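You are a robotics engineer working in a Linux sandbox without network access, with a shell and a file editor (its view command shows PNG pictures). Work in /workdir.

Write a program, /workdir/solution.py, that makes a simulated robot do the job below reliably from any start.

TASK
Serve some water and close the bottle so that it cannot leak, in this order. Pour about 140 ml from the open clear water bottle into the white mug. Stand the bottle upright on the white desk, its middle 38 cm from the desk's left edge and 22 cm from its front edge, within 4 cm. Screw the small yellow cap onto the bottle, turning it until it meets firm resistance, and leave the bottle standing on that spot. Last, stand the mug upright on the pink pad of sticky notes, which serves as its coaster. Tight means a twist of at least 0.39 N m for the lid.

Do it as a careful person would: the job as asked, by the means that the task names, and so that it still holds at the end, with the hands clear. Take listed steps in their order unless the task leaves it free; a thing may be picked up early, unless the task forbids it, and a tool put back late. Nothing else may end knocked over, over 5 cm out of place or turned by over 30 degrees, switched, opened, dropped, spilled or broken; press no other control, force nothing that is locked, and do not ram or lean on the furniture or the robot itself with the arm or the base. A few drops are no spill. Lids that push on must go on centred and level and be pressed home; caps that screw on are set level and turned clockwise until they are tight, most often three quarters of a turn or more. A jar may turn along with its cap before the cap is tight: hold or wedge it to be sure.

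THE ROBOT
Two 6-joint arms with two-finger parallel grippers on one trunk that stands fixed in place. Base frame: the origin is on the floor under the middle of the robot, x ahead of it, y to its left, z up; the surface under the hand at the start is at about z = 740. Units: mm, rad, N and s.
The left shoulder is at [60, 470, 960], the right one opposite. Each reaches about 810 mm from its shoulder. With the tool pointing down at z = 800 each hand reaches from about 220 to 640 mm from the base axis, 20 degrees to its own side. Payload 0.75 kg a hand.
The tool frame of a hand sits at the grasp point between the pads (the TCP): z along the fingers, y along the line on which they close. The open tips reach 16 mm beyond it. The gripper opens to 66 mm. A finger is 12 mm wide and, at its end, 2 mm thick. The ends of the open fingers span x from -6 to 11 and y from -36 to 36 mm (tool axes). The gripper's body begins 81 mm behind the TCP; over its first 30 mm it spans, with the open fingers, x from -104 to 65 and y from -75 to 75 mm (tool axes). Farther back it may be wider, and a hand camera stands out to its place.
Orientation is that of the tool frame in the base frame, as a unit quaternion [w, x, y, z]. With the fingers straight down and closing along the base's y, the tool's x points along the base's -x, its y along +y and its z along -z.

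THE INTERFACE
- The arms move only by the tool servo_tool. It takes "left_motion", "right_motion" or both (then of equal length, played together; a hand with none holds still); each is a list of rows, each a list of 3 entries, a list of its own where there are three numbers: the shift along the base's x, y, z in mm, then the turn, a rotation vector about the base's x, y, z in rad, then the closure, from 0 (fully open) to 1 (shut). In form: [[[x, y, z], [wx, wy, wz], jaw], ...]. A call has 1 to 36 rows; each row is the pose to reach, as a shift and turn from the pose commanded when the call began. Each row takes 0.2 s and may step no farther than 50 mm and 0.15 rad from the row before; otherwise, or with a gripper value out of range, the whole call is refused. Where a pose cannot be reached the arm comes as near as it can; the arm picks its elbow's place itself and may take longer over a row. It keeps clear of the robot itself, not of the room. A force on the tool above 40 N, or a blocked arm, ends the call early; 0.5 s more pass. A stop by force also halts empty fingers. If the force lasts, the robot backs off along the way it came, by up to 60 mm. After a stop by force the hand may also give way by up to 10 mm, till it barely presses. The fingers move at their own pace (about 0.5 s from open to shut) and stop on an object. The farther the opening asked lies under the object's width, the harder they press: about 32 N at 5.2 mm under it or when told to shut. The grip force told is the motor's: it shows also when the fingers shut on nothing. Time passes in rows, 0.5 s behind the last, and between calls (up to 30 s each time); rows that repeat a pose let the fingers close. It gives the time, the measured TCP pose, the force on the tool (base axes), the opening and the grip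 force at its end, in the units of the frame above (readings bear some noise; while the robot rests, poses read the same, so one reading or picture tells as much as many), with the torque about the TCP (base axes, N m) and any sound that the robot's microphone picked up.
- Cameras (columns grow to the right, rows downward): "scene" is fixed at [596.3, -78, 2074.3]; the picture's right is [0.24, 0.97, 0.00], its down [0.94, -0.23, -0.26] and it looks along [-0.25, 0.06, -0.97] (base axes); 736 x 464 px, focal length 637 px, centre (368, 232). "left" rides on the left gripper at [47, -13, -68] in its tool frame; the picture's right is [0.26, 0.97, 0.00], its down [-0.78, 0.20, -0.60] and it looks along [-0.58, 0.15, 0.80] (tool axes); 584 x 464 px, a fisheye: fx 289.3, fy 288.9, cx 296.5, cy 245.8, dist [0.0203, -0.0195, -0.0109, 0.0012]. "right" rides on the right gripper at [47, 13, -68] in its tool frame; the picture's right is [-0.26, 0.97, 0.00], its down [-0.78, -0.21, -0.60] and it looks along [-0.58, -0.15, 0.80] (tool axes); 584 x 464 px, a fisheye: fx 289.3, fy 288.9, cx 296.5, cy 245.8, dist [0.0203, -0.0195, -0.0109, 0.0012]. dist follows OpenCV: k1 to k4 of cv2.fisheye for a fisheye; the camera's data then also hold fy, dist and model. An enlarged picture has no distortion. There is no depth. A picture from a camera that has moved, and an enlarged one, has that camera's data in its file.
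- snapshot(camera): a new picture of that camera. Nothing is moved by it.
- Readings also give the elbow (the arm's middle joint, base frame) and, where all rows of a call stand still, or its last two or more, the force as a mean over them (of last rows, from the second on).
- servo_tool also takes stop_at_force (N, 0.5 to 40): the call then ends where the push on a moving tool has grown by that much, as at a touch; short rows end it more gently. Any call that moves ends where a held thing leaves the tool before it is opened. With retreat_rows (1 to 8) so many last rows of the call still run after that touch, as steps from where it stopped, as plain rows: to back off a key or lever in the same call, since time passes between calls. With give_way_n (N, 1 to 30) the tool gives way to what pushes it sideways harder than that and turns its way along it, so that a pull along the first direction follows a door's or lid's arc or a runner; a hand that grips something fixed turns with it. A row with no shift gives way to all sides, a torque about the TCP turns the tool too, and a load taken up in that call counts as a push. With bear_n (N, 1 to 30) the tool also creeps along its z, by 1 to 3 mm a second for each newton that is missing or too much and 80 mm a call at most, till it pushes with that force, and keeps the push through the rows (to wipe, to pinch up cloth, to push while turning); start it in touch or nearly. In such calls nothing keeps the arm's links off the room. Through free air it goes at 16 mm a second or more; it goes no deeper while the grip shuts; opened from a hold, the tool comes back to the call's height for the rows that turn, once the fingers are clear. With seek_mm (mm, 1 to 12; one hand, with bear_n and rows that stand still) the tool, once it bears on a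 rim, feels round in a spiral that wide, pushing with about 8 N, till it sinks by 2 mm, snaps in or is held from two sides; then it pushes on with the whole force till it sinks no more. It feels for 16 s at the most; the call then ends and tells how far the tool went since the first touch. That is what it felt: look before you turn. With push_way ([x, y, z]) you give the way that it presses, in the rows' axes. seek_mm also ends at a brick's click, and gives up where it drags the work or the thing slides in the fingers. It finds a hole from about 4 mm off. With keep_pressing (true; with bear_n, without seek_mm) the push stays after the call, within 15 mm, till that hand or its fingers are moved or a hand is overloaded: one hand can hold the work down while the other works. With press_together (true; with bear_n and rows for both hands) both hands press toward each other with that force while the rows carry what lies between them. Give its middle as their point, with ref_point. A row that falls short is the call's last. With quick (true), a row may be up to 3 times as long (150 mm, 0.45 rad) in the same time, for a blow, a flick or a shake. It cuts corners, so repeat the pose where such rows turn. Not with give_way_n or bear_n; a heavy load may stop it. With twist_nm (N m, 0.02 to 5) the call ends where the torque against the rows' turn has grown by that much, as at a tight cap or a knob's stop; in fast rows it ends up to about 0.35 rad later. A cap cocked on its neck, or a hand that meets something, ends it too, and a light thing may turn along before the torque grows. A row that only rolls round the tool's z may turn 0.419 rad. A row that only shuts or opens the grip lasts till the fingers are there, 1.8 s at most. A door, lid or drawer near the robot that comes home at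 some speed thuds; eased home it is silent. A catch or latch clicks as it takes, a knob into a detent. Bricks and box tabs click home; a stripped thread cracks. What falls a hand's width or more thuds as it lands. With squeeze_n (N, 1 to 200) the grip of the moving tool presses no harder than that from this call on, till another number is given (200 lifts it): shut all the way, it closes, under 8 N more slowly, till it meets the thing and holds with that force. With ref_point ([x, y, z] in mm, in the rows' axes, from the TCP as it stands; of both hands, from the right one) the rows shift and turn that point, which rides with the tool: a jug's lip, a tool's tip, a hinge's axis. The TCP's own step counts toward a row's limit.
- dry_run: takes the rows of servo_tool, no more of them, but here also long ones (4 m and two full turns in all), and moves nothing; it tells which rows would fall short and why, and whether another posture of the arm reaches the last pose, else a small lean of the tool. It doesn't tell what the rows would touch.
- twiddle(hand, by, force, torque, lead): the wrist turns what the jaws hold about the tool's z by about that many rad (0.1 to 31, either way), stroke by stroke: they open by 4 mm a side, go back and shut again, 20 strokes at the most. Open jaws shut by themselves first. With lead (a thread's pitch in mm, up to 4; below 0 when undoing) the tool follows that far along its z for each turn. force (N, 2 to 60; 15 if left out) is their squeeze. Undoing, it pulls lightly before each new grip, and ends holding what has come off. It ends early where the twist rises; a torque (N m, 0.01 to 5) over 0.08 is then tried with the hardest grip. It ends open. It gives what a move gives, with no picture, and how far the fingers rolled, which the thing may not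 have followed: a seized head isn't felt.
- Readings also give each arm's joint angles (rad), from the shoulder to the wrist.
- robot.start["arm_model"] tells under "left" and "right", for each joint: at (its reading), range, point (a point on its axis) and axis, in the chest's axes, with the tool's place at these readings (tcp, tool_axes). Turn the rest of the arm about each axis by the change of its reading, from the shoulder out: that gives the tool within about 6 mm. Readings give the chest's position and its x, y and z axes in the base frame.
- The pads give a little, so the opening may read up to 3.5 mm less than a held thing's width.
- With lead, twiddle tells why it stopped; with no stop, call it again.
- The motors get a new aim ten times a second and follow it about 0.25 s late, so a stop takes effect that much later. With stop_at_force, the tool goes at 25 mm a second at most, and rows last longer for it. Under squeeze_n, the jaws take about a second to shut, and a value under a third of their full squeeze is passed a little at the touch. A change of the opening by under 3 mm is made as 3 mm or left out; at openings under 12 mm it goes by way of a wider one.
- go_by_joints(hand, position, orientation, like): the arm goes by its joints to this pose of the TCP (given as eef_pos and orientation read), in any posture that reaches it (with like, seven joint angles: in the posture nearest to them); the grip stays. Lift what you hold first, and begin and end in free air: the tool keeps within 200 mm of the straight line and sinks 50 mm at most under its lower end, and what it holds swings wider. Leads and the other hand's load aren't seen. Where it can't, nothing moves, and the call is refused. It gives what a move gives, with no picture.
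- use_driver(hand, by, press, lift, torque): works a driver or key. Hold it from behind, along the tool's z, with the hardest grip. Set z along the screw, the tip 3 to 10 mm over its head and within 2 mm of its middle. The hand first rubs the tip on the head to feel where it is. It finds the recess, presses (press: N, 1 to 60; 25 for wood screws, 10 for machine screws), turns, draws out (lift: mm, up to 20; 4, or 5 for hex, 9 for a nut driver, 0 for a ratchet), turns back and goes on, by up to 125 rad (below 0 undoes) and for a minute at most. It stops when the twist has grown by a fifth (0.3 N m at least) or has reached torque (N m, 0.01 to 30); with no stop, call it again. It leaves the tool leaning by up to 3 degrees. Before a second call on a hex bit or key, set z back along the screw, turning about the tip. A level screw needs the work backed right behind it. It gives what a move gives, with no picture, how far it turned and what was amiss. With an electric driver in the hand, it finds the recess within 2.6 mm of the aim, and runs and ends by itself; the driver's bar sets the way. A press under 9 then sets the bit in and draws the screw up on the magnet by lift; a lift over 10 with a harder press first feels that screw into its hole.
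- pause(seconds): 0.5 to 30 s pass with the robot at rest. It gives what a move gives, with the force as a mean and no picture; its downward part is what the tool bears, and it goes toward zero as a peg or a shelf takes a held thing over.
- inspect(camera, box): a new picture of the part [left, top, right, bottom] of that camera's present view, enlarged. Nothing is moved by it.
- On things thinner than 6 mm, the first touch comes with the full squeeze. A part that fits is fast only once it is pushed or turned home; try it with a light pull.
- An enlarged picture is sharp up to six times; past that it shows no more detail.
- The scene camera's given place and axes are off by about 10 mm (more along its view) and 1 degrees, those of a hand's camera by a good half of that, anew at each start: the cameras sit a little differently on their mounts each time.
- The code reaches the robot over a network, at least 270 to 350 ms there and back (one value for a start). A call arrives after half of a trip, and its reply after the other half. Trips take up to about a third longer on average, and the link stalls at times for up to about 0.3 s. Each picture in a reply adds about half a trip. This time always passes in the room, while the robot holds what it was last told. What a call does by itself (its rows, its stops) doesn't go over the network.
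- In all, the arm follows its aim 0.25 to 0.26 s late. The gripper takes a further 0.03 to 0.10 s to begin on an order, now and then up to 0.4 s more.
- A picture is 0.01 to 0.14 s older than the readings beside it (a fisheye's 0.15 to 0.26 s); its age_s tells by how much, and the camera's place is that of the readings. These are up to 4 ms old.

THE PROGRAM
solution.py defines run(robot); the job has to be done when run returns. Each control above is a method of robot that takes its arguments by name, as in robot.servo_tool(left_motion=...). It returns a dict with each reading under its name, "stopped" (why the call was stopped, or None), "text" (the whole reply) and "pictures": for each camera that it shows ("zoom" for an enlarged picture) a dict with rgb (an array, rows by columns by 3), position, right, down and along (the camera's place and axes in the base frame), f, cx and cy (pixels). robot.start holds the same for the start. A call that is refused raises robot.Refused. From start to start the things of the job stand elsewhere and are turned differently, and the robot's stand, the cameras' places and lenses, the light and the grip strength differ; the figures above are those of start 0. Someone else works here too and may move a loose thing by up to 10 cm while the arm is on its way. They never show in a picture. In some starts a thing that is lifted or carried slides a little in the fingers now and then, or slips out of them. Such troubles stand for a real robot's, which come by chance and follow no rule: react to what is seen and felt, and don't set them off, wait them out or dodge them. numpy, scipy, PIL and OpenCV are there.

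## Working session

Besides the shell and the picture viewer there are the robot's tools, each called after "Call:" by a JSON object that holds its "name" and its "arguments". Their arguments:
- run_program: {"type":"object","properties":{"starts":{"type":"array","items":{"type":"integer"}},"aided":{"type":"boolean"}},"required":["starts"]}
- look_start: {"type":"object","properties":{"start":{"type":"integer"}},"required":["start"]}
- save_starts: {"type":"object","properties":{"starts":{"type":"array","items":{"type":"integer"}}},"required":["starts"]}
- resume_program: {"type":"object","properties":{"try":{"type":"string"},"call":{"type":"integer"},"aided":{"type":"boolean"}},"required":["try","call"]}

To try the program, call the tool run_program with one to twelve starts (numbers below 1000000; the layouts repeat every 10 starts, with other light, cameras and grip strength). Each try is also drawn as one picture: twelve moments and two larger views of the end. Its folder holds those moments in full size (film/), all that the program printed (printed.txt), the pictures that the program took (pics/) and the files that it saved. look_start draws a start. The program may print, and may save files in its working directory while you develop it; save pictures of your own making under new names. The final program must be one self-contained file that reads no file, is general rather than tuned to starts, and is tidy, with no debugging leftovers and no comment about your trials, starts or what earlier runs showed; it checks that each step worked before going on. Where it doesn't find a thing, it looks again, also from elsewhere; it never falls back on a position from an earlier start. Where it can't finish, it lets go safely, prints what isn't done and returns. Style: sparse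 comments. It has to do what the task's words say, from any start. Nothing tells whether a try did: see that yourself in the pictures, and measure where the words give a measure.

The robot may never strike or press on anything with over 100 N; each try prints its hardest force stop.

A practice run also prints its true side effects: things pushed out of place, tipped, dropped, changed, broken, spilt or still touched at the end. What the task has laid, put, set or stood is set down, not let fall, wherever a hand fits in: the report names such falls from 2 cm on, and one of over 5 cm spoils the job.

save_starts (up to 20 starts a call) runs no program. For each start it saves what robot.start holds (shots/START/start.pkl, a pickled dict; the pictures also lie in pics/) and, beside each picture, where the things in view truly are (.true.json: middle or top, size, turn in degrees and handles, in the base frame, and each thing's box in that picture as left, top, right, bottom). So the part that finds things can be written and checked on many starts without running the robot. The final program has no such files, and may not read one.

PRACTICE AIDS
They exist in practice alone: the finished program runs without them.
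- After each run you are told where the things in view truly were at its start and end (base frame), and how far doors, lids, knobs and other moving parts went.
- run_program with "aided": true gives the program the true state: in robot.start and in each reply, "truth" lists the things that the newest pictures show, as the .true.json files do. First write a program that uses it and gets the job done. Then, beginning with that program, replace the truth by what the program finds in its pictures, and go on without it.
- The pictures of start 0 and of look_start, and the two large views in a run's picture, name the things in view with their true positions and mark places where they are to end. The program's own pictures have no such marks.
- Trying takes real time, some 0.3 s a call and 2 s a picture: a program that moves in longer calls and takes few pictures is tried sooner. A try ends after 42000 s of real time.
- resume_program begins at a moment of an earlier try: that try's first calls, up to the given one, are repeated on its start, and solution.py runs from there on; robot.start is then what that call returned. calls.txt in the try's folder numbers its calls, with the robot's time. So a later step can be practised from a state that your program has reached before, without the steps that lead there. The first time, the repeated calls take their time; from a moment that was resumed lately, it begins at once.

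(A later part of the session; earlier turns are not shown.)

```bash
cd /workdir && sed -n 330,640p src/e_job.py
```

```text
        for pitch in (20, 15, 27):
            grasp, ring = side_grasp(80, pitch), self.places["bottle"]
            later = self.reach(arm, grasp, self.spot(), self.radial(arm, self.spot()) + sides, ["other arm"]).max()
            if ahead:
                later = min(later, self.pour_options(grasp)[2].max())
            here = self.reach(arm, grasp, ring, self.radial(arm, ring) + sides, ["other arm"])
            options += [(min(m, later), abs(pitch - 20) / 2 + 5 * abs(side + 0.5),
                         (grasp, self.radial(arm, ring) + side)) for m, side in zip(here, sides)]
        return options

    def plan_watch(self, way, other=None):
        """A pose of the left hand whose camera looks into the mug from about the given side."""
        arm, rim = self.left, self.places["mug"]
        azimuth, pitch, distance = choices(np.arange(-180, 180, 10) * DEG, (84, 90, 96), (230, 270, 310))
        R = tool_axes(azimuth, pitch * DEG)
        p = arm.vantage(rim - UP * 15, distance, R)
        off = np.abs(wrap(bearing(p + apply(R, arm.lens.mount[0]) - rim) - way))
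        margins = arm.margins(p[:, None], R[:, None], other=other) - 100 * (off > 100 * DEG)
        return best(zip(margins, 8 * off ** 2 + distance / 15 + abs(pitch - 90) / 3, zip(p, R)), "to look into the mug")

    def elbow_room(self, rim, handle):
        """The narrowest margin of the work on the bottle if the mug stood there."""
        now = self.places["mug"], self.room.handle
        self.places["mug"], self.room.handle = rim, handle
        margin = min(max(option[0] for option in plan) for plan in (self.plan_bottle(), self.plan_hold(self.spot())))
        self.places["mug"], self.room.handle = now
        return min(margin, norm(flat(rim - self.spot())) - 85)

    def make_room(self):
        """Sets the mug aside if it stands where it can't be poured into, or in the bottle's way."""
        if self.elbow_room(self.places["mug"], self.room.handle) < 5.5:
            middle = flat(self.spot()) + [-50, 150, self.room.desk + RIM.height + 1.5]
            cells = plan_cells(middle, 70, 35).reshape(-1, 3)
            cells = cells[self.room.distance(cells - UP * 85, ["mug", "handle"]) > 50]
            place = best([(self.elbow_room(c, math.pi / 2), norm(c - middle) / 30, c) for c in cells], "to pour")
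            self.lift_mug(place)
            self.set_down(self.left, place, self.bring_mug(place, handle=math.pi / 2))
            self.still_there(self.left, "mug")
            self.park(self.left)

    def aim(self):
        """Brings the bottle next to the mug, and the left camera over the mug."""
        arm = self.right
        for _ in range(3):
            rims, azimuths, margins, penalties = self.pour_options(arm.grasp)
            i = self.carry(arm, arm.grasp.thing(*pouring(arm.grasp, rims, azimuths, 0))[0], azimuths, margins, penalties)
            extra, sweep = rims[i] - self.places["mug"], arm.chain.ik(*pouring(arm.grasp, rims[i], azimuths[i], TILTS))[0]
            self.left.travel(*self.plan_watch(azimuths[i] + math.pi / 2, arm.balls(sweep)))
            if self.still_there(self.left, "mug"):
                return self.places["mug"] + extra, azimuths[i]
            self.park(self.left)
        raise Failed("the mug doesn't stay in its place")

    def gauge(self):
        """The water in the mug in ml, as the left camera sees it; also notes how the bottle lies in the fingers."""
        self.check_hold(self.right)
        old, grasp = self.places["mug"], self.right.grasp
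        ring, W = grasp.thing(*self.right.pose())
        view = self.left.zoom((2 * old + ring) / 3, 50 + norm(ring - old) / 2) if self.tipping else self.left.zoom(old, 62)
        rim, score = RIM.locate([view], old, (10, 10, 0))
        if score < RIM.clear or norm(rim - old) > 8:
            self.untip()
            self.find(self.left, "mug")
            raise Failed("the mug has been moved")
        if self.tipping:
            seen, clear = RING.locate([view], ring, (14, 3, 28), W)
            sideways = norm(np.cross(unit(ring - view.p), W[:, 2]))
            dbg("  ring", (seen - ring) @ W, round(clear, 2), round(sideways, 2), grasp.offset)
            if clear > RING.clear:
                grasp.offset -= np.clip((seen - ring) @ W, -12, 12) * [0.6, 0, min(1.5 * sideways, 0.7)]
        depth, strength = water_line(view, RIM.locate([view], rim, (3, 3, 5))[0])
        dbg("gauge", rim, round(score, 2), depth, round(strength, 3), self.left.readings["time"])
        return 3.9 * (88 - depth) if strength > 0.014 else 0.0

    def tip(self, tilts, **options):
        grasp, (rim, azimuth, _) = self.right.grasp, self.tipping
        self.tipping = rim, azimuth, tilts[-1]
        self.right.follow([pouring(grasp, rim, azimuth, tilt) for tilt in tilts], **options)

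    def untip(self):
        if self.tipping:
            self.tip(np.linspace(self.tipping[2], 0, 16)[1:], turn=0.13)
            self.tipping = None

    def pour(self):
        """Tips the bottle by small steps, watching the water rise in the mug."""
        self.make_room()
        self.lift(self.right, "bottle", self.plan_bottle)
        rim, azimuth = self.aim()
        self.poured = max(self.poured, self.gauge())
        self.tipping, tilt = (rim, azimuth, 0), 45.0
        self.tip(np.linspace(0, tilt, 10))
        while self.poured < WANTED - 10 and tilt < 108:
            self.tip([tilt])
            while self.poured < WANTED - 8 and tilt < 108:
                tilt += np.clip((WANTED - self.poured) / 3.2, 3.5, 22) / np.interp(tilt, [50, 70, 78, 83], [5, 7, 15, 22])
                self.tip([tilt], onward=True)
                self.poured = max(self.poured, self.gauge())
                dbg("tilt", round(tilt, 1), self.poured, self.right.pose()[0] - self.right.chain.fk(self.right.goal)[0])
            self.tip([tilt - 7, tilt - 14], turn=0.13)
            self.right.load = 0.16
            self.right.call("pause", seconds=1.5)
            self.poured = self.gauge() or self.poured
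        self.untip()
        print(f"The mug holds about {self.poured:.0f} ml.")

    def stand(self):
        arm = self.right
        if arm.grasp or self.off_spot():
            self.park(self.left)
            self.lift(arm, "bottle", lambda: self.plan_bottle(False))
            self.put_down(arm, self.spot(), 9)
            self.still_there(arm, "bottle")
        if self.off_spot():
            raise Failed("the bottle isn't on its spot")

    # -- the cap

    def plan_stroke(self, grasp, ring):
        """The longest run of azimuths through which the hand can turn the cap."""
        arm = self.right
        azimuths = self.radial(arm, ring) + np.arange(165, -166, -5) * DEG
        W = turned(azimuths)[:, None]
        p, R = grasp.tool(ring + apply(W, np.array([(0, 0, SEATED - 3), (0, 0, 32), (24, 0, 32)])), W)
        runs = ndimage.label(arm.margins(p, R, ignore=["bottle", "other arm"], opening=46) > 2)[0]
        return azimuths[(runs > 0) & (runs == np.bincount(runs, runs > 0).argmax())]

    def plan_turning(self, ring):
        """The grasp of the cap with the least lean that gives the hand a good stroke over the bottle."""
        for grasp in map(cap_grasp, (0, 6, 10, 14, 18, 22)):
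            if len(self.plan_stroke(grasp, ring)) > 18:
                return grasp
        raise Failed("there is no room to turn the cap")

    def plan_hold(self, ring):
        """A grasp with which the left hand steadies the bottle under the turning right one."""
        turning = self.plan_turning(ring)
        sweep = self.right.chain.ik(*turning.tool(ring + UP * SEATED, turned(self.plan_stroke(turning, ring)[::6])))[0]
        other, options = self.right.balls(sweep, turning, 46), []
        azimuths = self.radial(self.left, ring) + np.arange(-80, 81, 5) * DEG
        for height, pitch in itertools.product((105, 122), (15, 8, 24)):
            grasp = side_grasp(height, pitch)
            p, R = grasp.tool(ring, turned(azimuths)[:, None])
            margins = np.minimum(self.reach(self.left, grasp, ring, azimuths, ["other arm"]),
                                 self.left.margins(p, R, ignore=["bottle"], other=other))
            options += [(m, abs(pitch - 15) / 3 + (height - 105) / 2, (grasp, a)) for m, a in zip(margins, azimuths)]
        return options

    def plan_cap(self):
        arm, place, grasp = self.right, self.places["cap"], self.plan_turning(self.places["bottle"])
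        sides = np.arange(-150, 151, 10) * DEG
        margins = self.reach(arm, grasp, place, self.radial(arm, place) + sides)
        return [(m, abs(side), (grasp, self.radial(arm, place) + side)) for m, side in zip(margins, sides)]

    def align(self):
        """Sees the held cap and the bottle's ring in one picture, so that the camera's bias cancels."""
        arm, ring = self.right, self.places["bottle"]
        cap, W = arm.grasp.thing(*arm.pose())
        view = arm.zoom((cap + ring) / 2, 46)
        (held, cap_score), (seen, ring_score) = CAP.locate([view], cap, (8, 4, 7), W), RING.locate([view], ring, (12, 12, 0))
        dbg("align", (held - cap) @ W, round(cap_score, 2), seen - ring, round(ring_score, 2))
        if cap_score < CAP.clear or norm((held - cap) * [1, 1, 1.5]) > 6.5:
            raise Failed("the cap has slid in the fingers")
        if ring_score < RING.clear:
            raise Failed("the bottle's neck can't be seen")
        arm.grasp.offset -= (held - cap) @ W
        self.places["bottle"] = seen

    def seat(self, azimuth):
        """Sets the cap level on the bottle's neck, feeling round if it stays on the lip."""
        arm = self.right

        def over(shift):
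            return arm.grasp.tool(self.places["bottle"] + UP * SEATED + shift, turned(azimuth))

        beside = over(heading(azimuth) * 24 + UP * 17)
        arm.travel(*arm.chain.fk(arm.chain.ik(*beside)[0] - np.eye(6)[1] * 0.08))
        arm.follow([beside], step=10)
        self.align()
        for miss in [0 * X, *circle(6) * 2.5]:
            arm.follow([over(miss + UP * 15)], step=6)
            arm.trim(over(miss + UP * 15)[0], within=0.4)
            arm.shift(UP * (over(UP * -3)[0] - arm.pose()[0]), step=2.5)
            dbg("seated", miss, arm.pose()[0] - over(0)[0])
            if arm.pose()[0][2] < over(UP * 3.5)[0][2]:
                return
        arm.shift(UP * 25)
        raise Failed("the cap didn't go on the neck")

    def twist(self):
        """The torque with which the cap resists."""
        along = self.right.told()[1][:, 2]
        return float(np.dot(self.right.read("torque"), along) / along[2])

    def screw(self, stroke):
        """Turns the cap clockwise, stroke by stroke, till it resists firmly."""
        arm, grasp, total, felt = self.right, self.right.grasp, 0.0, []
        while True:
            place = grasp.thing(*arm.pose())[0]
            start, angle, firm = stroke[0] + wrap(self.azimuth(arm, grasp) - stroke[0]), 0.0, bool(felt)
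            arm.shut(32)
            self.check_hold(arm)

            def at(degrees):
                return grasp.tool(place - UP * (1 + degrees / 120 + min(len(felt) / 3, 7)), turned(start - degrees * DEG))

            span, tight = (start - stroke[-1]) / DEG, False
            while angle < span - 1 and not tight:
                onward, angle = angle > 0, min(angle + (4 if firm else 60), span)
                stopped = arm.follow([at(angle)], turn=0.07, onward=onward, twist_nm=0.5 if firm else 0.18)
                if stopped:
                    angle += wrap(start - angle * DEG - self.azimuth(arm, grasp)) / DEG
                self.check_hold(arm)
                firm = bool(stopped) or self.twist() > 0.18
                if self.twist() > 0.3:
                    felt.append(self.twist())
                dbg("turn", round(total + angle), round(self.twist(), 2), stopped, arm.pose()[0] - at(angle)[0], self.left.read("torque"), self.left.read("grip_width"))
                # The bottle may begin to turn along before the twist has its full reserve.
                tight = self.twist() > TIGHT + 0.08 or len(felt) > 8 and np.median(felt[-5:]) > TIGHT
                if len(felt) == 12:
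                    self.left.shut(PICKS["bottle"][0] + 3)
            total += angle
            if tight and total > 100:
                return
            if tight or total > 900:
                arm.follow([at(degrees) for degrees in np.linspace(angle, 0, 20)], turn=0.1)
                arm.shift(UP * 25)
                raise Failed("the cap sits askew" if tight else "the cap doesn't get tight")
            arm.relax()
            place = grasp.thing(*arm.pose())[0]
            arm.open(46)
            arm.follow([grasp.tool(place, turned(a)) for a in stroke[::-1]], turn=0.14)
            arm.grasp = grasp

    def close(self):
        arm = self.right
        self.stand()
        self.lift(arm, "cap", self.plan_cap)
        self.park(arm)
        self.take(self.left, "bottle", lambda: self.plan_hold(self.places["bottle"]))
        stroke = self.plan_stroke(arm.grasp, self.places["bottle"])
        if self.off_spot() or len(stroke) < 10:
            raise Failed("the bottle has been moved")
        self.seat(stroke[0])
        self.screw(stroke)
        self.outlines["bottle"], arm.grasp = CAPPED, None
        del self.places["cap"]

    # -- finishing

    def check_bottle(self):
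        """Clears the hands and sees that the closed bottle stands on its spot."""
        self.recover()
        self.find(self.right, "bottle")
        self.stand()
        self.park(self.right)

    def recover(self):
        """Empties both hands and parks them, so that a step can begin afresh."""
        self.untip()
        for arm in sorted(self.arms, key=lambda a: (a.jaw == 1, a is self.left)):
            name = arm.grasp and arm.grasp.name
            if name and arm.read("grip_width") > PICKS[name][1]:
                self.put_down(arm, self.places[name], 50)
            else:
                if name:
                    self.places[name] = flat(arm.grasp.thing(*arm.pose())[0]) + UP * self.places[name][2]
                    self.room.lost.add(name)
                if name or arm.jaw == 1 or arm.pose()[0][2] < self.room.desk + 240:
                    arm.withdraw()
            self.park(arm)
        for name in sorted(self.room.lost):
            arm = self.left if name == "mug" else self.right
            self.find(arm, name)
            self.park(arm)


def run(robot):
    job = Job(robot)
    steps = [("finding the things", job.survey), ("pouring", job.pour), ("standing the bottle", job.stand),
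             ("closing the bottle", job.close), ("letting go of the bottle", job.check_bottle),
             ("standing the mug on the pad", job.serve), ("clearing the hands", job.check_bottle)]
    for i, (what, step) in enumerate(steps):
        for attempt in range(TRIES):
            try:
                dbg("==", what, job.left.readings["time"])
                if attempt:
                    job.recover()
                step()
                break
            except (Failed, robot.Refused) as trouble:
                print(f"Trouble while {what}: {trouble}")
        else:
            with suppress(Failed, robot.Refused):
                job.recover()
            print("Not done:", ", ".join(name for name, _ in steps[i:]))
            return
    print("Done.")
```

```bash
cd /workdir && cat src/d_see.py; cat src/fake.py src/offline.py; cat /tmp/a1.py /tmp/tr.py /tmp/v1.py
```

```text
# ---------------------------------------------------------------- seeing

def channels(view):
    return cv2.split(cv2.GaussianBlur(view.rgb.astype(np.float32), (0, 0), 0.8))


def yellowness(view):
    r, g, b = channels(view)
    return np.clip((np.minimum(r, g) - b - 0.5 * np.maximum(0.7 * r - g, 0)) / (np.maximum(r, g) + 15), 0.15, 0.55) * 6


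def pinkness(view):
    r, g, b = channels(view)
    return (np.minimum((r + b) / 2, np.minimum(r, b) + 10) - g) / (r + 80)


def lightness(view):
    return np.log(sum(channels(view)) + 20) * 6


def plan_cells(centre, span, cell):
    """A level table of points round a centre."""
    return grid(*[np.arange(-s, s + 1, cell) for s in np.broadcast_to(span, 2)], [0])[:, :, 0] + centre


def median_over(views, image, cells):
    stack = np.ma.masked_invalid([view.sample(image(view), cells) for view in views])
    return np.ma.median(stack, axis=0).filled(np.nan)


class Round:
    """A round thing, known by the outline along which an image is higher inside than outside."""

    def __init__(self, image, radius, thickness, height, clear, above=0):
        self.image, self.radius, self.thickness = image, radius, thickness
        self.height, self.clear, self.above = height, clear, above

    def outline(self, sight, axis):
        """Points on the outline of a short cylinder seen along the sight, and the way out from each."""
        out = circle(48) @ Rotation.align_vectors([axis], [UP])[0].as_matrix().T
        points = out * self.radius - times(np.sign((sight @ axis) * (out @ sight)), axis * self.thickness / 2)
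        way = unit(np.cross(np.cross(axis, out), sight))
        return points + axis * self.above, times(np.sign((points * way).sum(1)), way)

    def locate(self, views, guess, span, W=np.eye(3)):
        """The best place within the span of the guess, along the thing's axes, and how clear the outline is there."""
        images, best, span = [self.image(v) for v in views], np.array(guess, float), np.array(span, float)
        step = max(1.0, (np.prod(2 * span + 1) * len(views) / 12000) ** (1 / np.count_nonzero(span)))
        while True:
            places = best + choices(*[np.arange(-(s // step), s // step + 1) * step for s in span]).T @ W.T
            score, seen = np.zeros(len(places)), np.zeros(len(places))
            for view, image in zip(views, images):
                points, way = self.outline(best - view.p, W[:, 2])
                gap = max(0.8, 0.7 * step, 1.3 * norm(best - view.p) / view.f[0])
                inner, outer = (view.sample(image, places[:, None] + points + way * gap * k) for k in (-1, 1))
                rise = np.tanh(inner - outer)
                score += np.nan_to_num(np.maximum(rise, -0.3 * rise)).mean(1)
                seen += np.isfinite(rise).mean(1)
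            score /= np.maximum(seen, max(1, 0.4 * len(views)))
            best = places[score.argmax()]
            if step < 0.25:
                return best, score.max()
            span, step = np.minimum(span, 2.1 * step), step / 2.5

    def search(self, views, centre, span, depth):
        """Tries the likeliest few places of a wide, level field."""
        cell, border = 1.5, 30
        cells = plan_cells(centre, np.add(span, border * cell), cell)
        points, way = self.outline(-UP, UP)
        reach = min(3, self.thickness / 2)
        steps = np.round(np.stack([points - way * reach, points + way * (reach + 1)], 1)[::2, :, :2] / cell).astype(int)
        rows, columns = np.subtract(cells.shape[:2], 2 * border)
        votes = np.zeros((rows, columns))
        for view in views:
            image, score = view.sample(self.image(view), cells), 0
            for pair in steps + border:
                inner, outer = (image[i:i + rows, j:j + columns] for i, j in pair)
                score = score + np.fmin(np.fmax(inner - outer, -0.2), 0.7)
            votes += ndimage.maximum_filter(np.maximum(score, 0), 3 + 2 * (len(views) > 1))
        peaks = np.argwhere((votes == ndimage.maximum_filter(votes, 21)) & (votes > 0))
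        peaks = peaks[np.argsort(-votes[tuple(peaks.T)])[:4]] + border
        return max([self.locate(views, cells[i, j], (6, 6, depth)) for i, j in peaks] + [(centre, 0)], key=lambda f: f[1])


class Rim(Round):
    def outline(self, sight, axis):
        out = circle(60)
        way = unit(np.cross(np.cross(UP, out), unit(sight) * 250 + out * self.radius))
        return np.vstack([out * self.radius + way * k * self.thickness / 2 for k in (1, -1)]), np.vstack([way, -way])


# Each with the height of its middle when it stands on the desk, and the score from which it counts as seen.
RING = Round(yellowness, 15.5, 4.6, 198.4, 0.25)  # the yellow ring under the bottle's thread
CAPPED = Round(yellowness, 15.3, 18.5, 198.4, 0.35, above=7.3)  # that ring and the cap on top of it
CAP = Round(yellowness, 15.2, 10.5, 6.5, 0.45)
RIM = Rim(lightness, 37.8, 3.1, 93.5, 0.4)


def find_pad(views, centre, span):
    """The middle of a square of the pad's size that is pinker than what lies round it, or None."""
    cells = plan_cells(centre, span, 2)
    pink = median_over(views, pinkness, cells)
    pink = np.where(np.isnan(pink), np.percentile(pink[np.isfinite(pink)].tolist() + [0], 30), pink)
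    inside, around = ndimage.minimum_filter(ndimage.uniform_filter(pink, 5), 17), ndimage.uniform_filter(pink, 71)
    rise = ndimage.uniform_filter(inside - around, 5)
    peaks = np.argwhere((rise == ndimage.maximum_filter(rise, 31)) & (rise > 0.008))
    for peak in map(tuple, peaks[np.argsort(-rise[tuple(peaks.T)])[:5]]):
        parts = ndimage.label(ndimage.binary_opening(pink > around[peak] + 0.45 * rise[peak], iterations=2))[0]
        blob = np.argwhere(parts == parts[peak])
        (i, j), sides, _ = cv2.minAreaRect(blob.astype(np.float32))
        if parts[peak] and 31 < min(sides) and max(sides) < 47 and len(blob) > 0.8 * np.prod(sides):
            return cells[round(i), round(j)]


def desk_corner(views, level):
    """The desk's front left corner, and the ways along its left and its front edge."""
    cells = plan_cells([400, 50, level], (330, 450), 2)
    light = np.nan_to_num(median_over(views, lightness, cells))
    lines = []
    for image, axis, sign in ((light, 0, 1), (light.T, 1, -1)):
        rise = np.clip(sign * (np.roll(image, -2, 0) - np.roll(image, 2, 0)), 0, 3)
        rise[:3] = rise[-3:] = 0
        n = np.arange(image.shape[1])
        sums = np.array([ndimage.map_coordinates(rise, np.broadcast_arrays(
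            np.arange(len(image))[:, None] + slope * (n - n.mean()), n), order=1).sum(1) for slope in SLOPES])
        k, i = np.unravel_index(ndimage.gaussian_filter(sums, 1).argmax(), sums.shape)
        if sums[k, i] < 200:
            raise Failed("the desk's edges weren't found")
        lines.append((np.take(cells, i, axis).mean(0), unit(np.eye(3)[1 - axis] + np.eye(3)[axis] * SLOPES[k])))
    (on_front, along_front), (on_left, along_left) = lines
    t = np.linalg.solve(np.column_stack([along_front, -along_left])[:2], (on_left - on_front)[:2])[0]
    return on_front + t * along_front, along_left, -along_front


SLOPES = np.linspace(-0.2, 0.2, 81)


def clutter(views, corner, along_left, along_front, things):
    """The heights to keep above. Dark things fill what hardly any view shows to be bright, from the desk upward."""
    cells = Room.CELLS + UP * corner[2]
    bright = 0
    for view in views:
        grey = cv2.erode(view.rgb.min(2), np.ones((3, 3), np.uint8))
        bright += view.sample(grey, cells.reshape(len(cells), -1, 3)) > 0.5 * np.percentile(view.rgb.min(2), 85)
    solid = (bright < 2).reshape(cells.shape[:3]) & (Room.CELLS[..., 2] < Room.TALLEST)
    heights = np.logical_and.accumulate(solid, axis=2).sum(2) * Room.CELL
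    back, right = (cells[:, :, 0] - corner) @ along_left, (cells[:, :, 0] - corner) @ along_front
    nearest = np.min([norm(flat(cells[:, :, 0] - place)) for place in things], axis=0)
    heights = 0.85 * ndimage.median_filter(ndimage.grey_closing(heights * (nearest > 45), 5), 9)
    heights = np.maximum(heights, 95 * (back > 460)) * (nearest > 60)
    return np.select([right < -70, cells[:, :, 0, 0] < 185, right < 0, back < 30], [300, 110, 70, 0], heights)


def handle_scores(views, rim):
    """For each of 72 directions, how clearly the top of a handle stands out there as a bright bar."""
    out = circle(72)[:, None]
    spine = rim + np.array([45, 48, 51, 54, 57, 60, 63, 66])[:, None] * out - np.array([7, 6, 6, 6, 7, 8, 10, 12])[:, None] * UP
    across, scores = np.cross(UP, out), []
    for view in views:
        light = lightness(view)
        middle, *sides = (view.sample(light, spine + across * k) for k in (0, -11, 11))
        rise = np.nan_to_num(np.tanh(2 * (middle - np.array(sides)))).mean(2)
        scores.append(rise.min(0) + 0.3 * rise.max(0))
    return np.mean(scores, 0)


def water_line(view, rim):
    """How far under the rim the mug's far wall turns bluish, and how strongly."""
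    depths = np.arange(10, 90, 0.5)[:, None]
    wall = rim + heading(bearing(rim - view.p) + np.linspace(-50, 50, 61) * DEG) * 35.3 - times(depths, UP)
    over_rim = wall + times(depths / (view.p[2] - wall[..., 2]), view.p - wall)
    r, g, b = channels(view)
    tint = view.sample(np.log((g + b) / 2 + 2) - np.log(r + 2), wall)
    tint[norm(over_rim - rim) > 33.5] = np.nan
    step = ndimage.correlate1d(tint, np.r_[-np.ones(4), 0, np.ones(4)] / 4, axis=0, mode="nearest")
    step = np.ma.median(np.ma.masked_invalid(step), axis=1).filled(0) * (np.isfinite(step).sum(1) > 12)
    return depths[step.argmax(), 0], step.max()
import numpy as np, copy, pickle
from scipy.spatial.transform import Rotation
class Fake:
    """ideal kinematic robot for checking plans"""
    class Refused(Exception): pass
    def __init__(self, start):
        self.start = start; self.state = {k: copy.copy(v) for k, v in start.items() if k != 'pictures'}
        self.aim = {}
        for s in ('left', 'right'):
            w, x, y, z = start[s + '_orientation']
            self.aim[s] = (np.array(start[s + '_eef_pos'], float), Rotation.from_quat([x, y, z, w]))
        self.rows = 0; self.calls = 0; self.log = []
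    def servo_tool(self, **kw):
        self.calls += 1
        for s in ('left', 'right'):
            rows = kw.get(s + '_motion')
            if not rows: continue
            assert 1 <= len(rows) <= 36
            p0, R0 = self.aim[s]; last = (np.zeros(3), Rotation.identity())
            for d, w, j in rows:
                r = Rotation.from_rotvec(w)
                assert np.linalg.norm(np.array(d) - last[0]) <= 50 and (r * last[1].inv()).magnitude() <= 0.15 and 0 <= j <= 1
                last = np.array(d), r
                self.log.append((s, p0 + d, (r * R0).as_matrix()))
            self.rows += len(rows)
            self.aim[s] = p0 + last[0], last[1] * R0
            x, y, z, w = self.aim[s][1].as_quat()
            self.state[s + '_eef_pos'] = self.aim[s][0].tolist(); self.state[s + '_orientation'] = [w, x, y, z]
            self.state[s + '_grip_width'] = max(66 * (1 - j), getattr(self, 'thing', {}).get(s, 0))
            self.state['time'] += 0.2 * len(rows) + 0.85
        return dict(self.state, stopped=None, text='')
    def pause(self, seconds): return dict(self.state, stopped=None, text='')
import sys; sys.path.insert(0,'/workdir/src')
from vw import *
import lib
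from fake import Fake
D=loadrun('019_start10'); ROOMS=pickle.load(open('/workdir/rooms.pkl','rb'))
LENS={s:mk([v for v in D['V']['survey'] if v['side']==s][0]) for s in ('left','right')}
class F(Fake):
    def go_by_joints(self,**k): return dict(self.state,stopped=None)
class J(Job):
    def __init__(self,s,move=None,verbose=False):
        self.f=F(D['start']); self.f.thing={}
        super().__init__(self.f); T=lay(s); c,a,b,H=ROOMS[s]
        for arm in self.arms: arm.lens=LENS[arm.side]; arm.SAG=arm.SAG*0; arm.BAND=arm.BAND*0; arm.BAND_PER_NM=arm.BAND_PER_NM*0
        for arm in self.arms: self.park(arm)
        self.places.update(bottle=T['ring'],mug=T['rim'],cap=T['cap'],pad=T['pad']); self.room.handle=T['handle']
        if move: 
            self.places[move[0]]=self.places[move[0]]+move[1]
        self.goal=flat(T['cap'])+[120,60,738.5]; self.room.fill(H); self.room.desk=738.5; self.ml=0; self.tw=0
        for arm in self.arms:
            def shut(n,arm=arm):
                self.f.thing[arm.side]={19:56,22:56,32:3 if arm.side=='left' else 30,15:30}[n]
                return Arm.shut(arm,n)
            arm.shut=shut
            def opn(width=66,arm=arm):
                self.f.thing[arm.side]=0; Arm.open(arm,width)
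            arm.open=opn; arm.look=lambda *a:None
        lib.find_pad=lambda *a:None
    def still_there(self,arm,name): return True
    def see_pad(self): return True
    def align(self): pass
    def find(self,arm,name): self.room.lost.discard(name)
    def gauge(self):
        if self.tipping: self.ml=max(self.ml,(self.tipping[2]-88)*22)
        return self.ml
    def twist(self):
        a=self.azimuth(self.right,self.right.grasp)
        if self.right.jaw==1 and self.last is not None: self.tw+=max(0,wrap(self.last-a))/DEG if abs(wrap(self.last-a))<1.1 and wrap(self.last-a)>0 else 0
        self.last=a
        return 0.05+max(0,self.tw-245)*0.025
    last=None
    def set_down(self,arm,place,azimuth):
        g=arm.grasp; arm.follow([g.tool(place,turned(azimuth))]); self.places[g.name]=place
        if g.name=='mug': self.room.handle=None if g.handle is None else g.handle+azimuth
        lib.print('set down',g.name,place,np.degrees(azimuth))
        self.let_go(arm,g)
def trial(s,move=None,verbose=False):
    lib.print=print if verbose else (lambda *a,**k:None)
    j=J(s,move); t=time.time()
    for name in ('pour','stand','close','check_bottle','serve','check_bottle'):
        try: getattr(j,name)()
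        except Failed as e:
            if verbose:
                import traceback; traceback.print_exc()
            return f'{name}: {e}'
    return f'ok robot {j.f.state["time"]:.0f}s calls {j.f.calls} cpu {time.time()-t:.1f}'
if __name__=='__main__':
    for s in map(int,sys.argv[1:]): print(s,trial(s,verbose=len(sys.argv)==2))
import sys; sys.path.insert(0,'/workdir/src'); sys.path.insert(0,'/tmp')
from vw import *
from f10 import told
d=loadrun(sys.argv[1]); a,b=int(sys.argv[2]),int(sys.argv[3])
aim={s:told(d['start'],s) for s in ('left','right')}; ch={s:Chain(d['start'],s) for s in aim}
for n,(c,kw,r) in enumerate(d['rec']):
    if c=='go_by_joints':
        w,x,y,z=kw['orientation']; aim[kw['hand']]=np.array(kw['position']),Rotation.from_quat([x,y,z,w]).as_matrix()
    if c!='servo_tool': continue
    s='left' if 'left_motion' in kw else 'right'; rows=kw[s+'_motion']; A=aim[s][0]+rows[-1][0],rot(np.array(rows[-1][1]))@aim[s][1]
    aim[s]=told(r,s) if r['stopped'] else A
    if a<=n+1<=b:
        T=told(r,s); extra=[l for l in r.get('text','').split('\n') if not l.startswith(('left_','right_','chest','time'))]
        print(n+1,s,len(rows),r['time'],'aim',A[0].round(),'got',T[0].round(),'rot',np.degrees(log(T[1]@A[1].T)).round(),'q',np.degrees(r[s+'_joint angles']).round()[[0,1,3,4,5,6]],'ik',np.degrees(ch[s].ik(*A)[0]).round(),extra or '')
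import sys; sys.path.insert(0,'/workdir/src')
from vw import *
d=loadrun(sys.argv[1]); name=sys.argv[2]; side=sys.argv[3]; a,b=int(sys.argv[4]),int(sys.argv[5])
ch=Chain(d['start'],side); err=d['err'][side]; last=None
for n,(c,kw,r) in enumerate(d['rec']):
    if side+'_eef_pos' in r: last=r
    if not a<=n+1<=b: continue
    w,x,y,z=last[side+'_orientation']; p,R=ch.fk(ch.ik(np.array(last[side+'_eef_pos']),Rotation.from_quat([x,y,z,w]).as_matrix())[0]+err[:6])
    t=[x for x in r.get('truth',[]) if x['name']==name]
    extra=[l for l in r.get('text','').split('\n') if not l.startswith(('left','right','chest','time')) and c=='servo_tool']
    print(n+1,c,len(kw.get(side+'_motion',[])),last['time'],p.round(),last[side+'_grip_width'],(t[0]['centre'],t[0]['yaw'],t[0]['tilt'],R.T@(t[0]['centre']-p)) if t else '',extra or '')
import sys; sys.path.insert(0,'/workdir/src')
from vw import *
d=loadrun(sys.argv[1]); V=views(d); a,b=int(sys.argv[2]),int(sys.argv[3]); st=int(sys.argv[4]) if len(sys.argv)>4 else 1
S=[(n,v) for n,v in V if a<=n<=b][::st][:18]
sheet([label(v.rgb,f'{n} {v.side}',280) for n,v in S],6 if len(S)>8 else 4)
```

```bash
cd /workdir && ls runs | tail -5; cat runs/022_start21/printed.txt | cut -c1-220
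```

```text
019_start19
020_start20
021_start20
022_start21
022_start26
[0] == finding the things 0.0
[42] calibration 0.6857194051245297 5581
[42] bottle [ 463.8  -133.8   943.74] 0.54
[42] mug [388.58  57.31 838.73] 0.65
[42] cap [ 298.12 -138.97  750.17] 0.72
[42] handle 0.58061403 195
[42] pad [302.   194.   753.25] goal [417.31 -79.78 743.25]
[42] == pouring 93.1
[44] look right bottle [ 479.98 -140.23  937.62] [16.19 -6.44 -6.12] 0.71 True
[46] look right bottle [ 466.79 -134.36  942.5 ] [ 2.67 -1.29 -1.24] 0.81 True
[52] took bottle 56.6 [ 1.27 -0.98 -1.47] -20.21923166182183 -0.3420201433256686
[56] look left mug [389.84  55.95 838.73] [ 1.26 -1.36  0.  ] 0.92 False
[57] gauge [389.84  55.95 838.73] 0.92 88.0 0.002 147.2
[61]   ring [-1.84 -2.44  6.44] 0.49 0.34 [  -0.     -0.   -119.87]
[61] gauge [389.84  55.95 838.73] 0.82 30.0 0.001 154.0
[61] tilt 49.4 0.0 [ 0.76 -1.2  -0.04]
[63]   ring [-1.   -3.16 -0.64] 0.53 0.21 [   1.1     0.   -123.13]
[63] gauge [389.84  55.95 838.73] 0.83 22.5 0.002 155.8
[63] tilt 53.8 0.0 [ 1.05 -0.45  1.02]
[65]   ring [-0.6  -3.   -4.36] 0.69 0.09 [   1.7     0.   -122.93]
[65] gauge [390.08  55.79 838.73] 0.81 21.0 0.002 157.6
[65] tilt 57.9 0.0 [ 0.38 -0.64  0.63]
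[67]   ring [-0.   -3.24 -2.6 ] 0.71 0.02 [   2.06    0.   -122.32]
[67] gauge [390.08  56.03 838.73] 0.83 86.0 0.003 159.5
[67] tilt 61.7 0.0 [ 0.66 -1.05  2.04]
[69]   ring [ -1.24  -2.   -10.8 ] 0.62 0.1 [   2.06    0.   -122.25]
[69] gauge [390.    55.95 838.73] 0.84 16.5 0.003 161.3
[69] tilt 65.3 0.0 [ 1.12 -0.66  1.39]
[71]   ring [ 0.56 -2.56  0.8 ] 0.57 0.2 [   2.81    0.   -120.57]
[71] gauge [389.84  55.95 838.73] 0.84 88.0 0.004 163.1
[71] tilt 68.6 0.0 [0.08 0.79 2.08]
[73]   ring [  0.16   2.72 -29.4 ] 0.59 0.28 [   2.47    0.   -120.81]
[73] gauge [390.08  55.95 838.73] 0.87 85.5 0.003 164.8
[73] tilt 71.8 0.0 [-0.05  0.22  1.71]
[75]   ring [ -0.     3.96 -21.64] 0.63 0.36 [   2.38    0.   -115.83]
[75] gauge [389.68  56.27 838.73] 0.87 15.0 0.002 166.6
[75] tilt 74.3 0.0 [-1.26  0.74 -0.47]
[77]   ring [ 0.16 -3.08 12.76] 0.58 0.39 [   2.38    0.   -109.44]
[77] gauge [389.68  56.27 838.73] 0.87 85.0 0.003 168.3
[77] tilt 76.3 0.0 [-0.67  0.81 -1.15]
[79]   ring [-0.4 -3.4  5. ] 0.56 0.44 [   2.28    0.   -116.5 ]
[79] gauge [389.84  56.11 838.73] 0.89 84.0 0.003 170.2
[79] tilt 77.9 0.0 [ 0.29 -1.55 -2.  ]
[81]   ring [-0.24 -3.56  3.64] 0.57 0.47 [   2.52    0.   -119.77]
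[81] gauge [389.68  56.27 838.73] 0.89 12.5 0.002 171.9
[81] tilt 79.4 0.0 [-0.19 -2.33 -2.46]
[83]   ring [ 0.16 -4.12  0.64] 0.56 0.49 [   2.66    0.   -122.32]
[83] gauge [390.    55.95 838.73] 0.91 21.0 0.002 173.7
[83] tilt 80.7 0.0 [-1.16 -2.24 -0.57]
[85]   ring [ -1.24   4.52 -18.8 ] 0.57 0.52 [   2.57    0.   -122.76]
[85] gauge [390.    55.95 838.73] 0.91 13.5 0.003 175.6
[85] tilt 81.9 0.0 [-0.87 -2.36 -1.29]
[87]   ring [ 1.   -2.56  4.72] 0.54 0.53 [   3.31    0.   -114.36]
[87] gauge [389.84  56.11 838.73] 0.9 89.0 0.003 177.4
[87] tilt 82.9 0.0 [-0.69 -1.9  -0.02]
[89]   ring [ 0.16 -2.    0.24] 0.54 0.55 [   2.71    0.   -117.67]
[89] gauge [389.84  56.11 838.73] 0.9 87.0 0.003 179.2
[89] tilt 83.9 0.0 [ 0.54 -2.09  1.11]
[91]   ring [ 0.16 -1.52  0.44] 0.53 0.57 [   2.62    0.   -117.84]
[91] gauge [389.84  56.11 838.73] 0.9 85.5 0.002 181.0
[91] tilt 84.9 0.0 [ 0.56 -2.7   1.34]
[93]   ring [ -1.     4.68 -11.8 ] 0.59 0.58 [   2.52    0.   -118.14]
[93] gauge [389.84  56.11 838.73] 0.91 86.5 0.003 182.8
[93] tilt 85.9 0.0 [ 0.63 -2.61  0.73]
[95]   ring [ 0.32  5.08 -2.8 ] 0.59 0.61 [   3.12    0.   -109.88]
[95] gauge [389.84  55.79 838.73] 0.85 87.0 0.004 184.6
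[95] tilt 86.9 0.0 [-0.44 -1.75  0.09]
[97]   ring [ 0.76 -1.44 10.28] 0.53 0.62 [   2.93    0.   -107.92]
[97] gauge [389.84  55.95 838.73] 0.86 83.5 0.002 186.4
[97] tilt 87.9 0.0 [-0.32 -0.93  0.42]
[99]   ring [ 0.56 -1.08  0.8 ] 0.52 0.65 [   2.47    0.   -115.12]
[99] gauge [389.68  56.35 838.73] 0.89 20.0 0.003 188.3
[99] tilt 88.9 0.0 [-0.51 -1.39 -0.65]
[101]   ring [-0.16 -2.12  2.56] 0.52 0.66 [   2.14    0.   -115.68]
[101] gauge [389.84  56.11 838.73] 0.91 82.5 0.013 190.1
[101] tilt 89.9 0.0 [-0.72 -1.4   0.29]
[103]   ring [-0.16 -1.96  0.4 ] 0.51 0.66 [   2.23    0.   -117.47]
[103] gauge [390.    55.95 838.73] 0.87 81.0 0.025 191.9
[103] tilt 90.9 27.3 [ 0.13 -1.65  1.94]
[105]   ring [-0.16 -2.24  0.64] 0.5 0.68 [   2.33    0.   -117.75]
[105] gauge [390.    55.79 838.73] 0.91 78.5 0.051 193.7
[105] tilt 91.9 37.05 [-0.19 -2.01  0.63]
[107]   ring [-0.16 -1.68 -0.48] 0.51 0.7 [   2.42    0.   -118.2 ]
[107] gauge [390.    55.79 838.73] 0.9 72.0 0.047 195.5
[107] tilt 92.9 62.4 [ 0.04 -1.04  0.57]
[109]   ring [ 0.24 -2.44  0.44] 0.5 0.71 [   2.52    0.   -117.86]
[109] gauge [389.84  56.11 838.73] 0.88 67.0 0.057 197.2
[109] tilt 93.9 81.89999999999999 [-1.72  1.09  2.57]
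[111]   ring [-0.   -1.44 -0.96] 0.51 0.73 [   2.38    0.   -118.17]
[111] gauge [389.84  55.95 838.73] 0.88 62.5 0.06 199.0
[111] tilt 94.8 99.45 [-1.62  1.76  1.75]
[113]   ring [-0.  -0.6 -1.4] 0.51 0.72 [   2.38    0.   -117.5 ]
[113] gauge [390.    55.95 838.73] 0.89 59.0 0.065 200.8
[113] tilt 95.4 113.1 [-1.15  0.88  3.49]
[115]   ring [-0.44  0.6  -1.2 ] 0.5 0.72 [   2.38    0.   -116.52]
[115] gauge [389.84  55.95 838.73] 0.9 58.0 0.039 202.6
[115] tilt 95.7 117.0 [-0.19  0.15  3.71]
[117]   ring [ 0.4  -1.48  1.52] 0.51 0.72 [   2.64    0.   -115.68]
[117] gauge [389.84  55.95 838.73] 0.89 52.0 0.059 204.4
[117] tilt 96.1 140.4 [-1.16  1.75  5.23]
[120]   ring [ 0.   -3.    2.36] 0.53 0.5 [   2.4     0.   -116.74]
[120] gauge [389.84  56.11 838.73] 0.89 53.0 0.074 209.4
The mug holds about 136 ml.
[121] == standing the bottle 214.4
[124] lowered 42 [ 0.32 -0.22 43.12] [ 0.11 -0.19  0.22] [-6.7, -11.4, 5.6]
[125] lowered 33 [ 1.49 -0.76 34.18] [-0.   -0.23 -0.4 ] [-6.6, -11.0, 6.1]
[126] lowered 24 [ 1.32 -0.71 25.19] [ 0.03 -0.36 -0.38] [-5.2, -10.0, 7.2]
[127] lowered 15 [ 1.17 -1.36 16.2 ] [ 0.04 -0.39 -0.36] [-6.4, -10.8, 7.6]
[128] lowered 6 [ 2.   -1.06  6.79] [ 0.   -0.33 -0.48] [-4.1, -11.2, 7.6]
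[129] lowered -3 [ 1.81 -1.63 -0.99] [ 0.15 -0.6  -0.39] [-5.5, -9.8, 9.2]
[130] lowered -12 [ 3.34 -0.24 -1.71] [ 0.11 -1.77 -0.09] [-6.6, -11.9, 14.4]
[134] look right bottle [434.56 -75.08 940.99] [17.68  4.84 -2.16] 0.73 True
[134] == closing the bottle 239.0
[136] look right cap [ 298.41 -137.7   750.17] [0.29 1.27 0.  ] 0.9 False
[138] look right cap [ 298.22 -139.43  750.17] [-0.19 -1.73  0.  ] 0.91 False
[141] took cap 30.7 [-1.62 -1.86 -1.6 ] 74.27095280147084 -1.0
[145] look left bottle [436.72 -81.58 939.59] [20.16 -3.79 -3.56] 0.74 True
[147] look left bottle [437.09 -81.28 941.59] [20.68 -2.34 -1.56] 0.66 True
[153] took bottle 56.2 [ 0.81 -1.02  0.28] -11.939567728598465 -0.25881904510252074
[157] align [ 2.84  0.56 -0.24] 0.81 [ 6.24 -1.44  0.  ] 0.43
[163] seated [0. 0. 0.] [ 0.92 -0.35  0.22]
[165] turn 48 -0.08 stopped in row 15 (right hand): the torque grew by the amount asked; the commanded pose is now the measured one [-2.12 -1.05  1.15] [-0.04, -0.15, 0.17] 56.2
[166] turn 52 0.08 None [-1.22 -1.17  3.46] [-0.12, 0.24, -0.19] 56.2
[167] turn 112 0.08 None [-0.54 -1.12  4.75] [-0.13, 0.18, -0.26] 56.2
[168] turn 172 0.06 None [-2.96 -0.06 11.77] [-0.13, 0.24, -0.17] 56.2
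[169] turn 232 0.11 None [-1.84  1.98  9.87] [-0.21, -0.05, 0.15] 56.2
[170] turn 254 -0.37 stopped in row 7 (right hand): the torque grew by the amount asked; the commanded pose is now the measured one [-1.5   1.95  9.96] [0.06, -0.06, 0.28] 55.9
[171] turn 255 -0.01 stopped in row 2 (right hand): the torque grew by the amount asked; the commanded pose is now the measured one [-3.57  1.77  9.72] [0.06, -0.05, -0.18] 55.9
[172] turn 259 0.45 None [-2.19  1.41 10.41] [0.03, -0.14, -0.26] 55.9
[173] turn 263 0.51 None [-1.7   1.56 10.67] [0.05, -0.13, -0.2] 55.9
[174] turn 267 0.61 None [-0.93  2.3  11.01] [-0.02, 0.07, -0.41] 55.9
[174] == letting go of the bottle 335.7
[188] find bottle [424.25 -80.38 942.25] 0.8944995021092074
[189] == standing the mug on the pad 371.8
[192] look left mug [390.6   56.52 838.73] [0.76 0.57 0.  ] 0.7 False
[194] look left mug [390.35  56.92 838.73] [-0.24  0.4   0.  ] 0.7 False
[203] took mug 0.0 [  1.36  -4.09 187.87] -50.0 -1.0
[207] look left mug [390.39  56.76 838.73] [ 0.04 -0.16  0.  ] 0.7 False
[209] look left mug [390.39  56.76 838.73] [0. 0. 0.] 0.7 False
[218] took mug 0.0 [  1.22  -4.71 189.96] -50.0 -1.0
[222] look left mug [390.2   56.88 838.73] [-0.19  0.12  0.  ] 0.7 False
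[224] look left mug [390.2   56.88 838.73] [0. 0. 0.] 0.7 False
[233] took mug 0.0 [  1.21  -5.04 189.96] -50.0 -1.0
[237] look left mug [390.35  56.92 838.73] [0.16 0.04 0.  ] 0.69 False
[239] look left mug [390.35  56.92 838.73] [0. 0. 0.] 0.69 False
[248] took mug 0.0 [  0.86  -5.27 190.06] -50.0 -1.0
[252] look left mug [390.17  56.63 838.73] [-0.18 -0.29  0.  ] 0.69 False
[254] look left mug [390.17  56.63 838.73] [0. 0. 0.] 0.69 False
[263] took mug 0.0 [  0.73  -3.69 189.88] -50.0 -1.0
[267] look left mug [390.37  56.84 838.73] [0.2  0.21 0.  ] 0.71 False
[269] look left mug [390.41  56.68 838.73] [ 0.04 -0.16  0.  ] 0.71 False
[278] took mug 0.0 [  0.49  -3.84 191.08] -50.0 -1.0
Trouble while standing the mug on the pad: the mug couldn't be gripped
[280] == standing the mug on the pad 480.2
[286] look left mug [390.3   57.07 838.73] [-0.11  0.39  0.  ] 0.71 False
[288] look left mug [390.3   57.07 838.73] [0. 0. 0.] 0.71 False
[297] took mug 0.0 [ -3.45   2.56 236.7 ] -50.0 -1.0
[301] look left mug [390.46  56.49 838.73] [ 0.16 -0.58  0.  ] 0.72 False
[303] look left mug [390.46  56.49 838.73] [0. 0. 0.] 0.72 False
[309] took mug 0.0 [ -1.08   0.86 236.88] -50.0 -1.0
[313] look left mug [390.46  56.49 838.73] [0. 0. 0.] 0.72 False
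[315] look left mug [390.46  56.49 838.73] [0. 0. 0.] 0.72 False
[324] took mug 0.0 [ -2.3    2.18 240.47] -50.0 -1.0
[328] look left mug [390.57  56.68 838.73] [0.12 0.19 0.  ] 0.72 False
[330] look left mug [390.57  56.68 838.73] [0. 0. 0.] 0.71 False
[336] took mug 0.0 [ -1.07   0.43 230.95] -50.0 -1.0
[340] look left mug [390.61  56.53 838.73] [ 0.04 -0.16  0.  ] 0.71 False
[342] look left mug [390.61  56.53 838.73] [0. 0. 0.] 0.71 False
[348] took mug 0.0 [ -0.29   0.45 225.88] -50.0 -1.0
[352] look left mug [392.62  54.49 838.73] [ 2.01 -2.04  0.  ] 0.63 False
[354] look left mug [392.44  54.2  838.73] [-0.18 -0.29  0.  ] 0.63 False
[363] took mug 0.0 [ -0.62   1.83 281.53] -50.0 -1.0
Trouble while standing the mug on the pad: the mug couldn't be gripped
[365] == standing the mug on the pad 582.5
[372] look left mug [390.68  57.1  838.73] [-1.76  2.9   0.  ] 0.73 False
[374] look left mug [392.35  54.15 838.73] [ 1.67 -2.95  0.  ] 0.65 False
[383] took mug 0.0 [ 28.53 -34.51 283.65] -40.0 -1.0
Trouble while standing the mug on the pad: the left hand finds no clear way to [416.  83. 969.]
[385] == standing the mug on the pad 608.1
Trouble while standing the mug on the pad: the left hand finds no clear way to [416.  83. 969.]
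[388] == standing the mug on the pad 613.3
Trouble while standing the mug on the pad: the left hand finds no clear way to [416.  83. 969.]
Not done: standing the mug on the pad, clearing the hands
```

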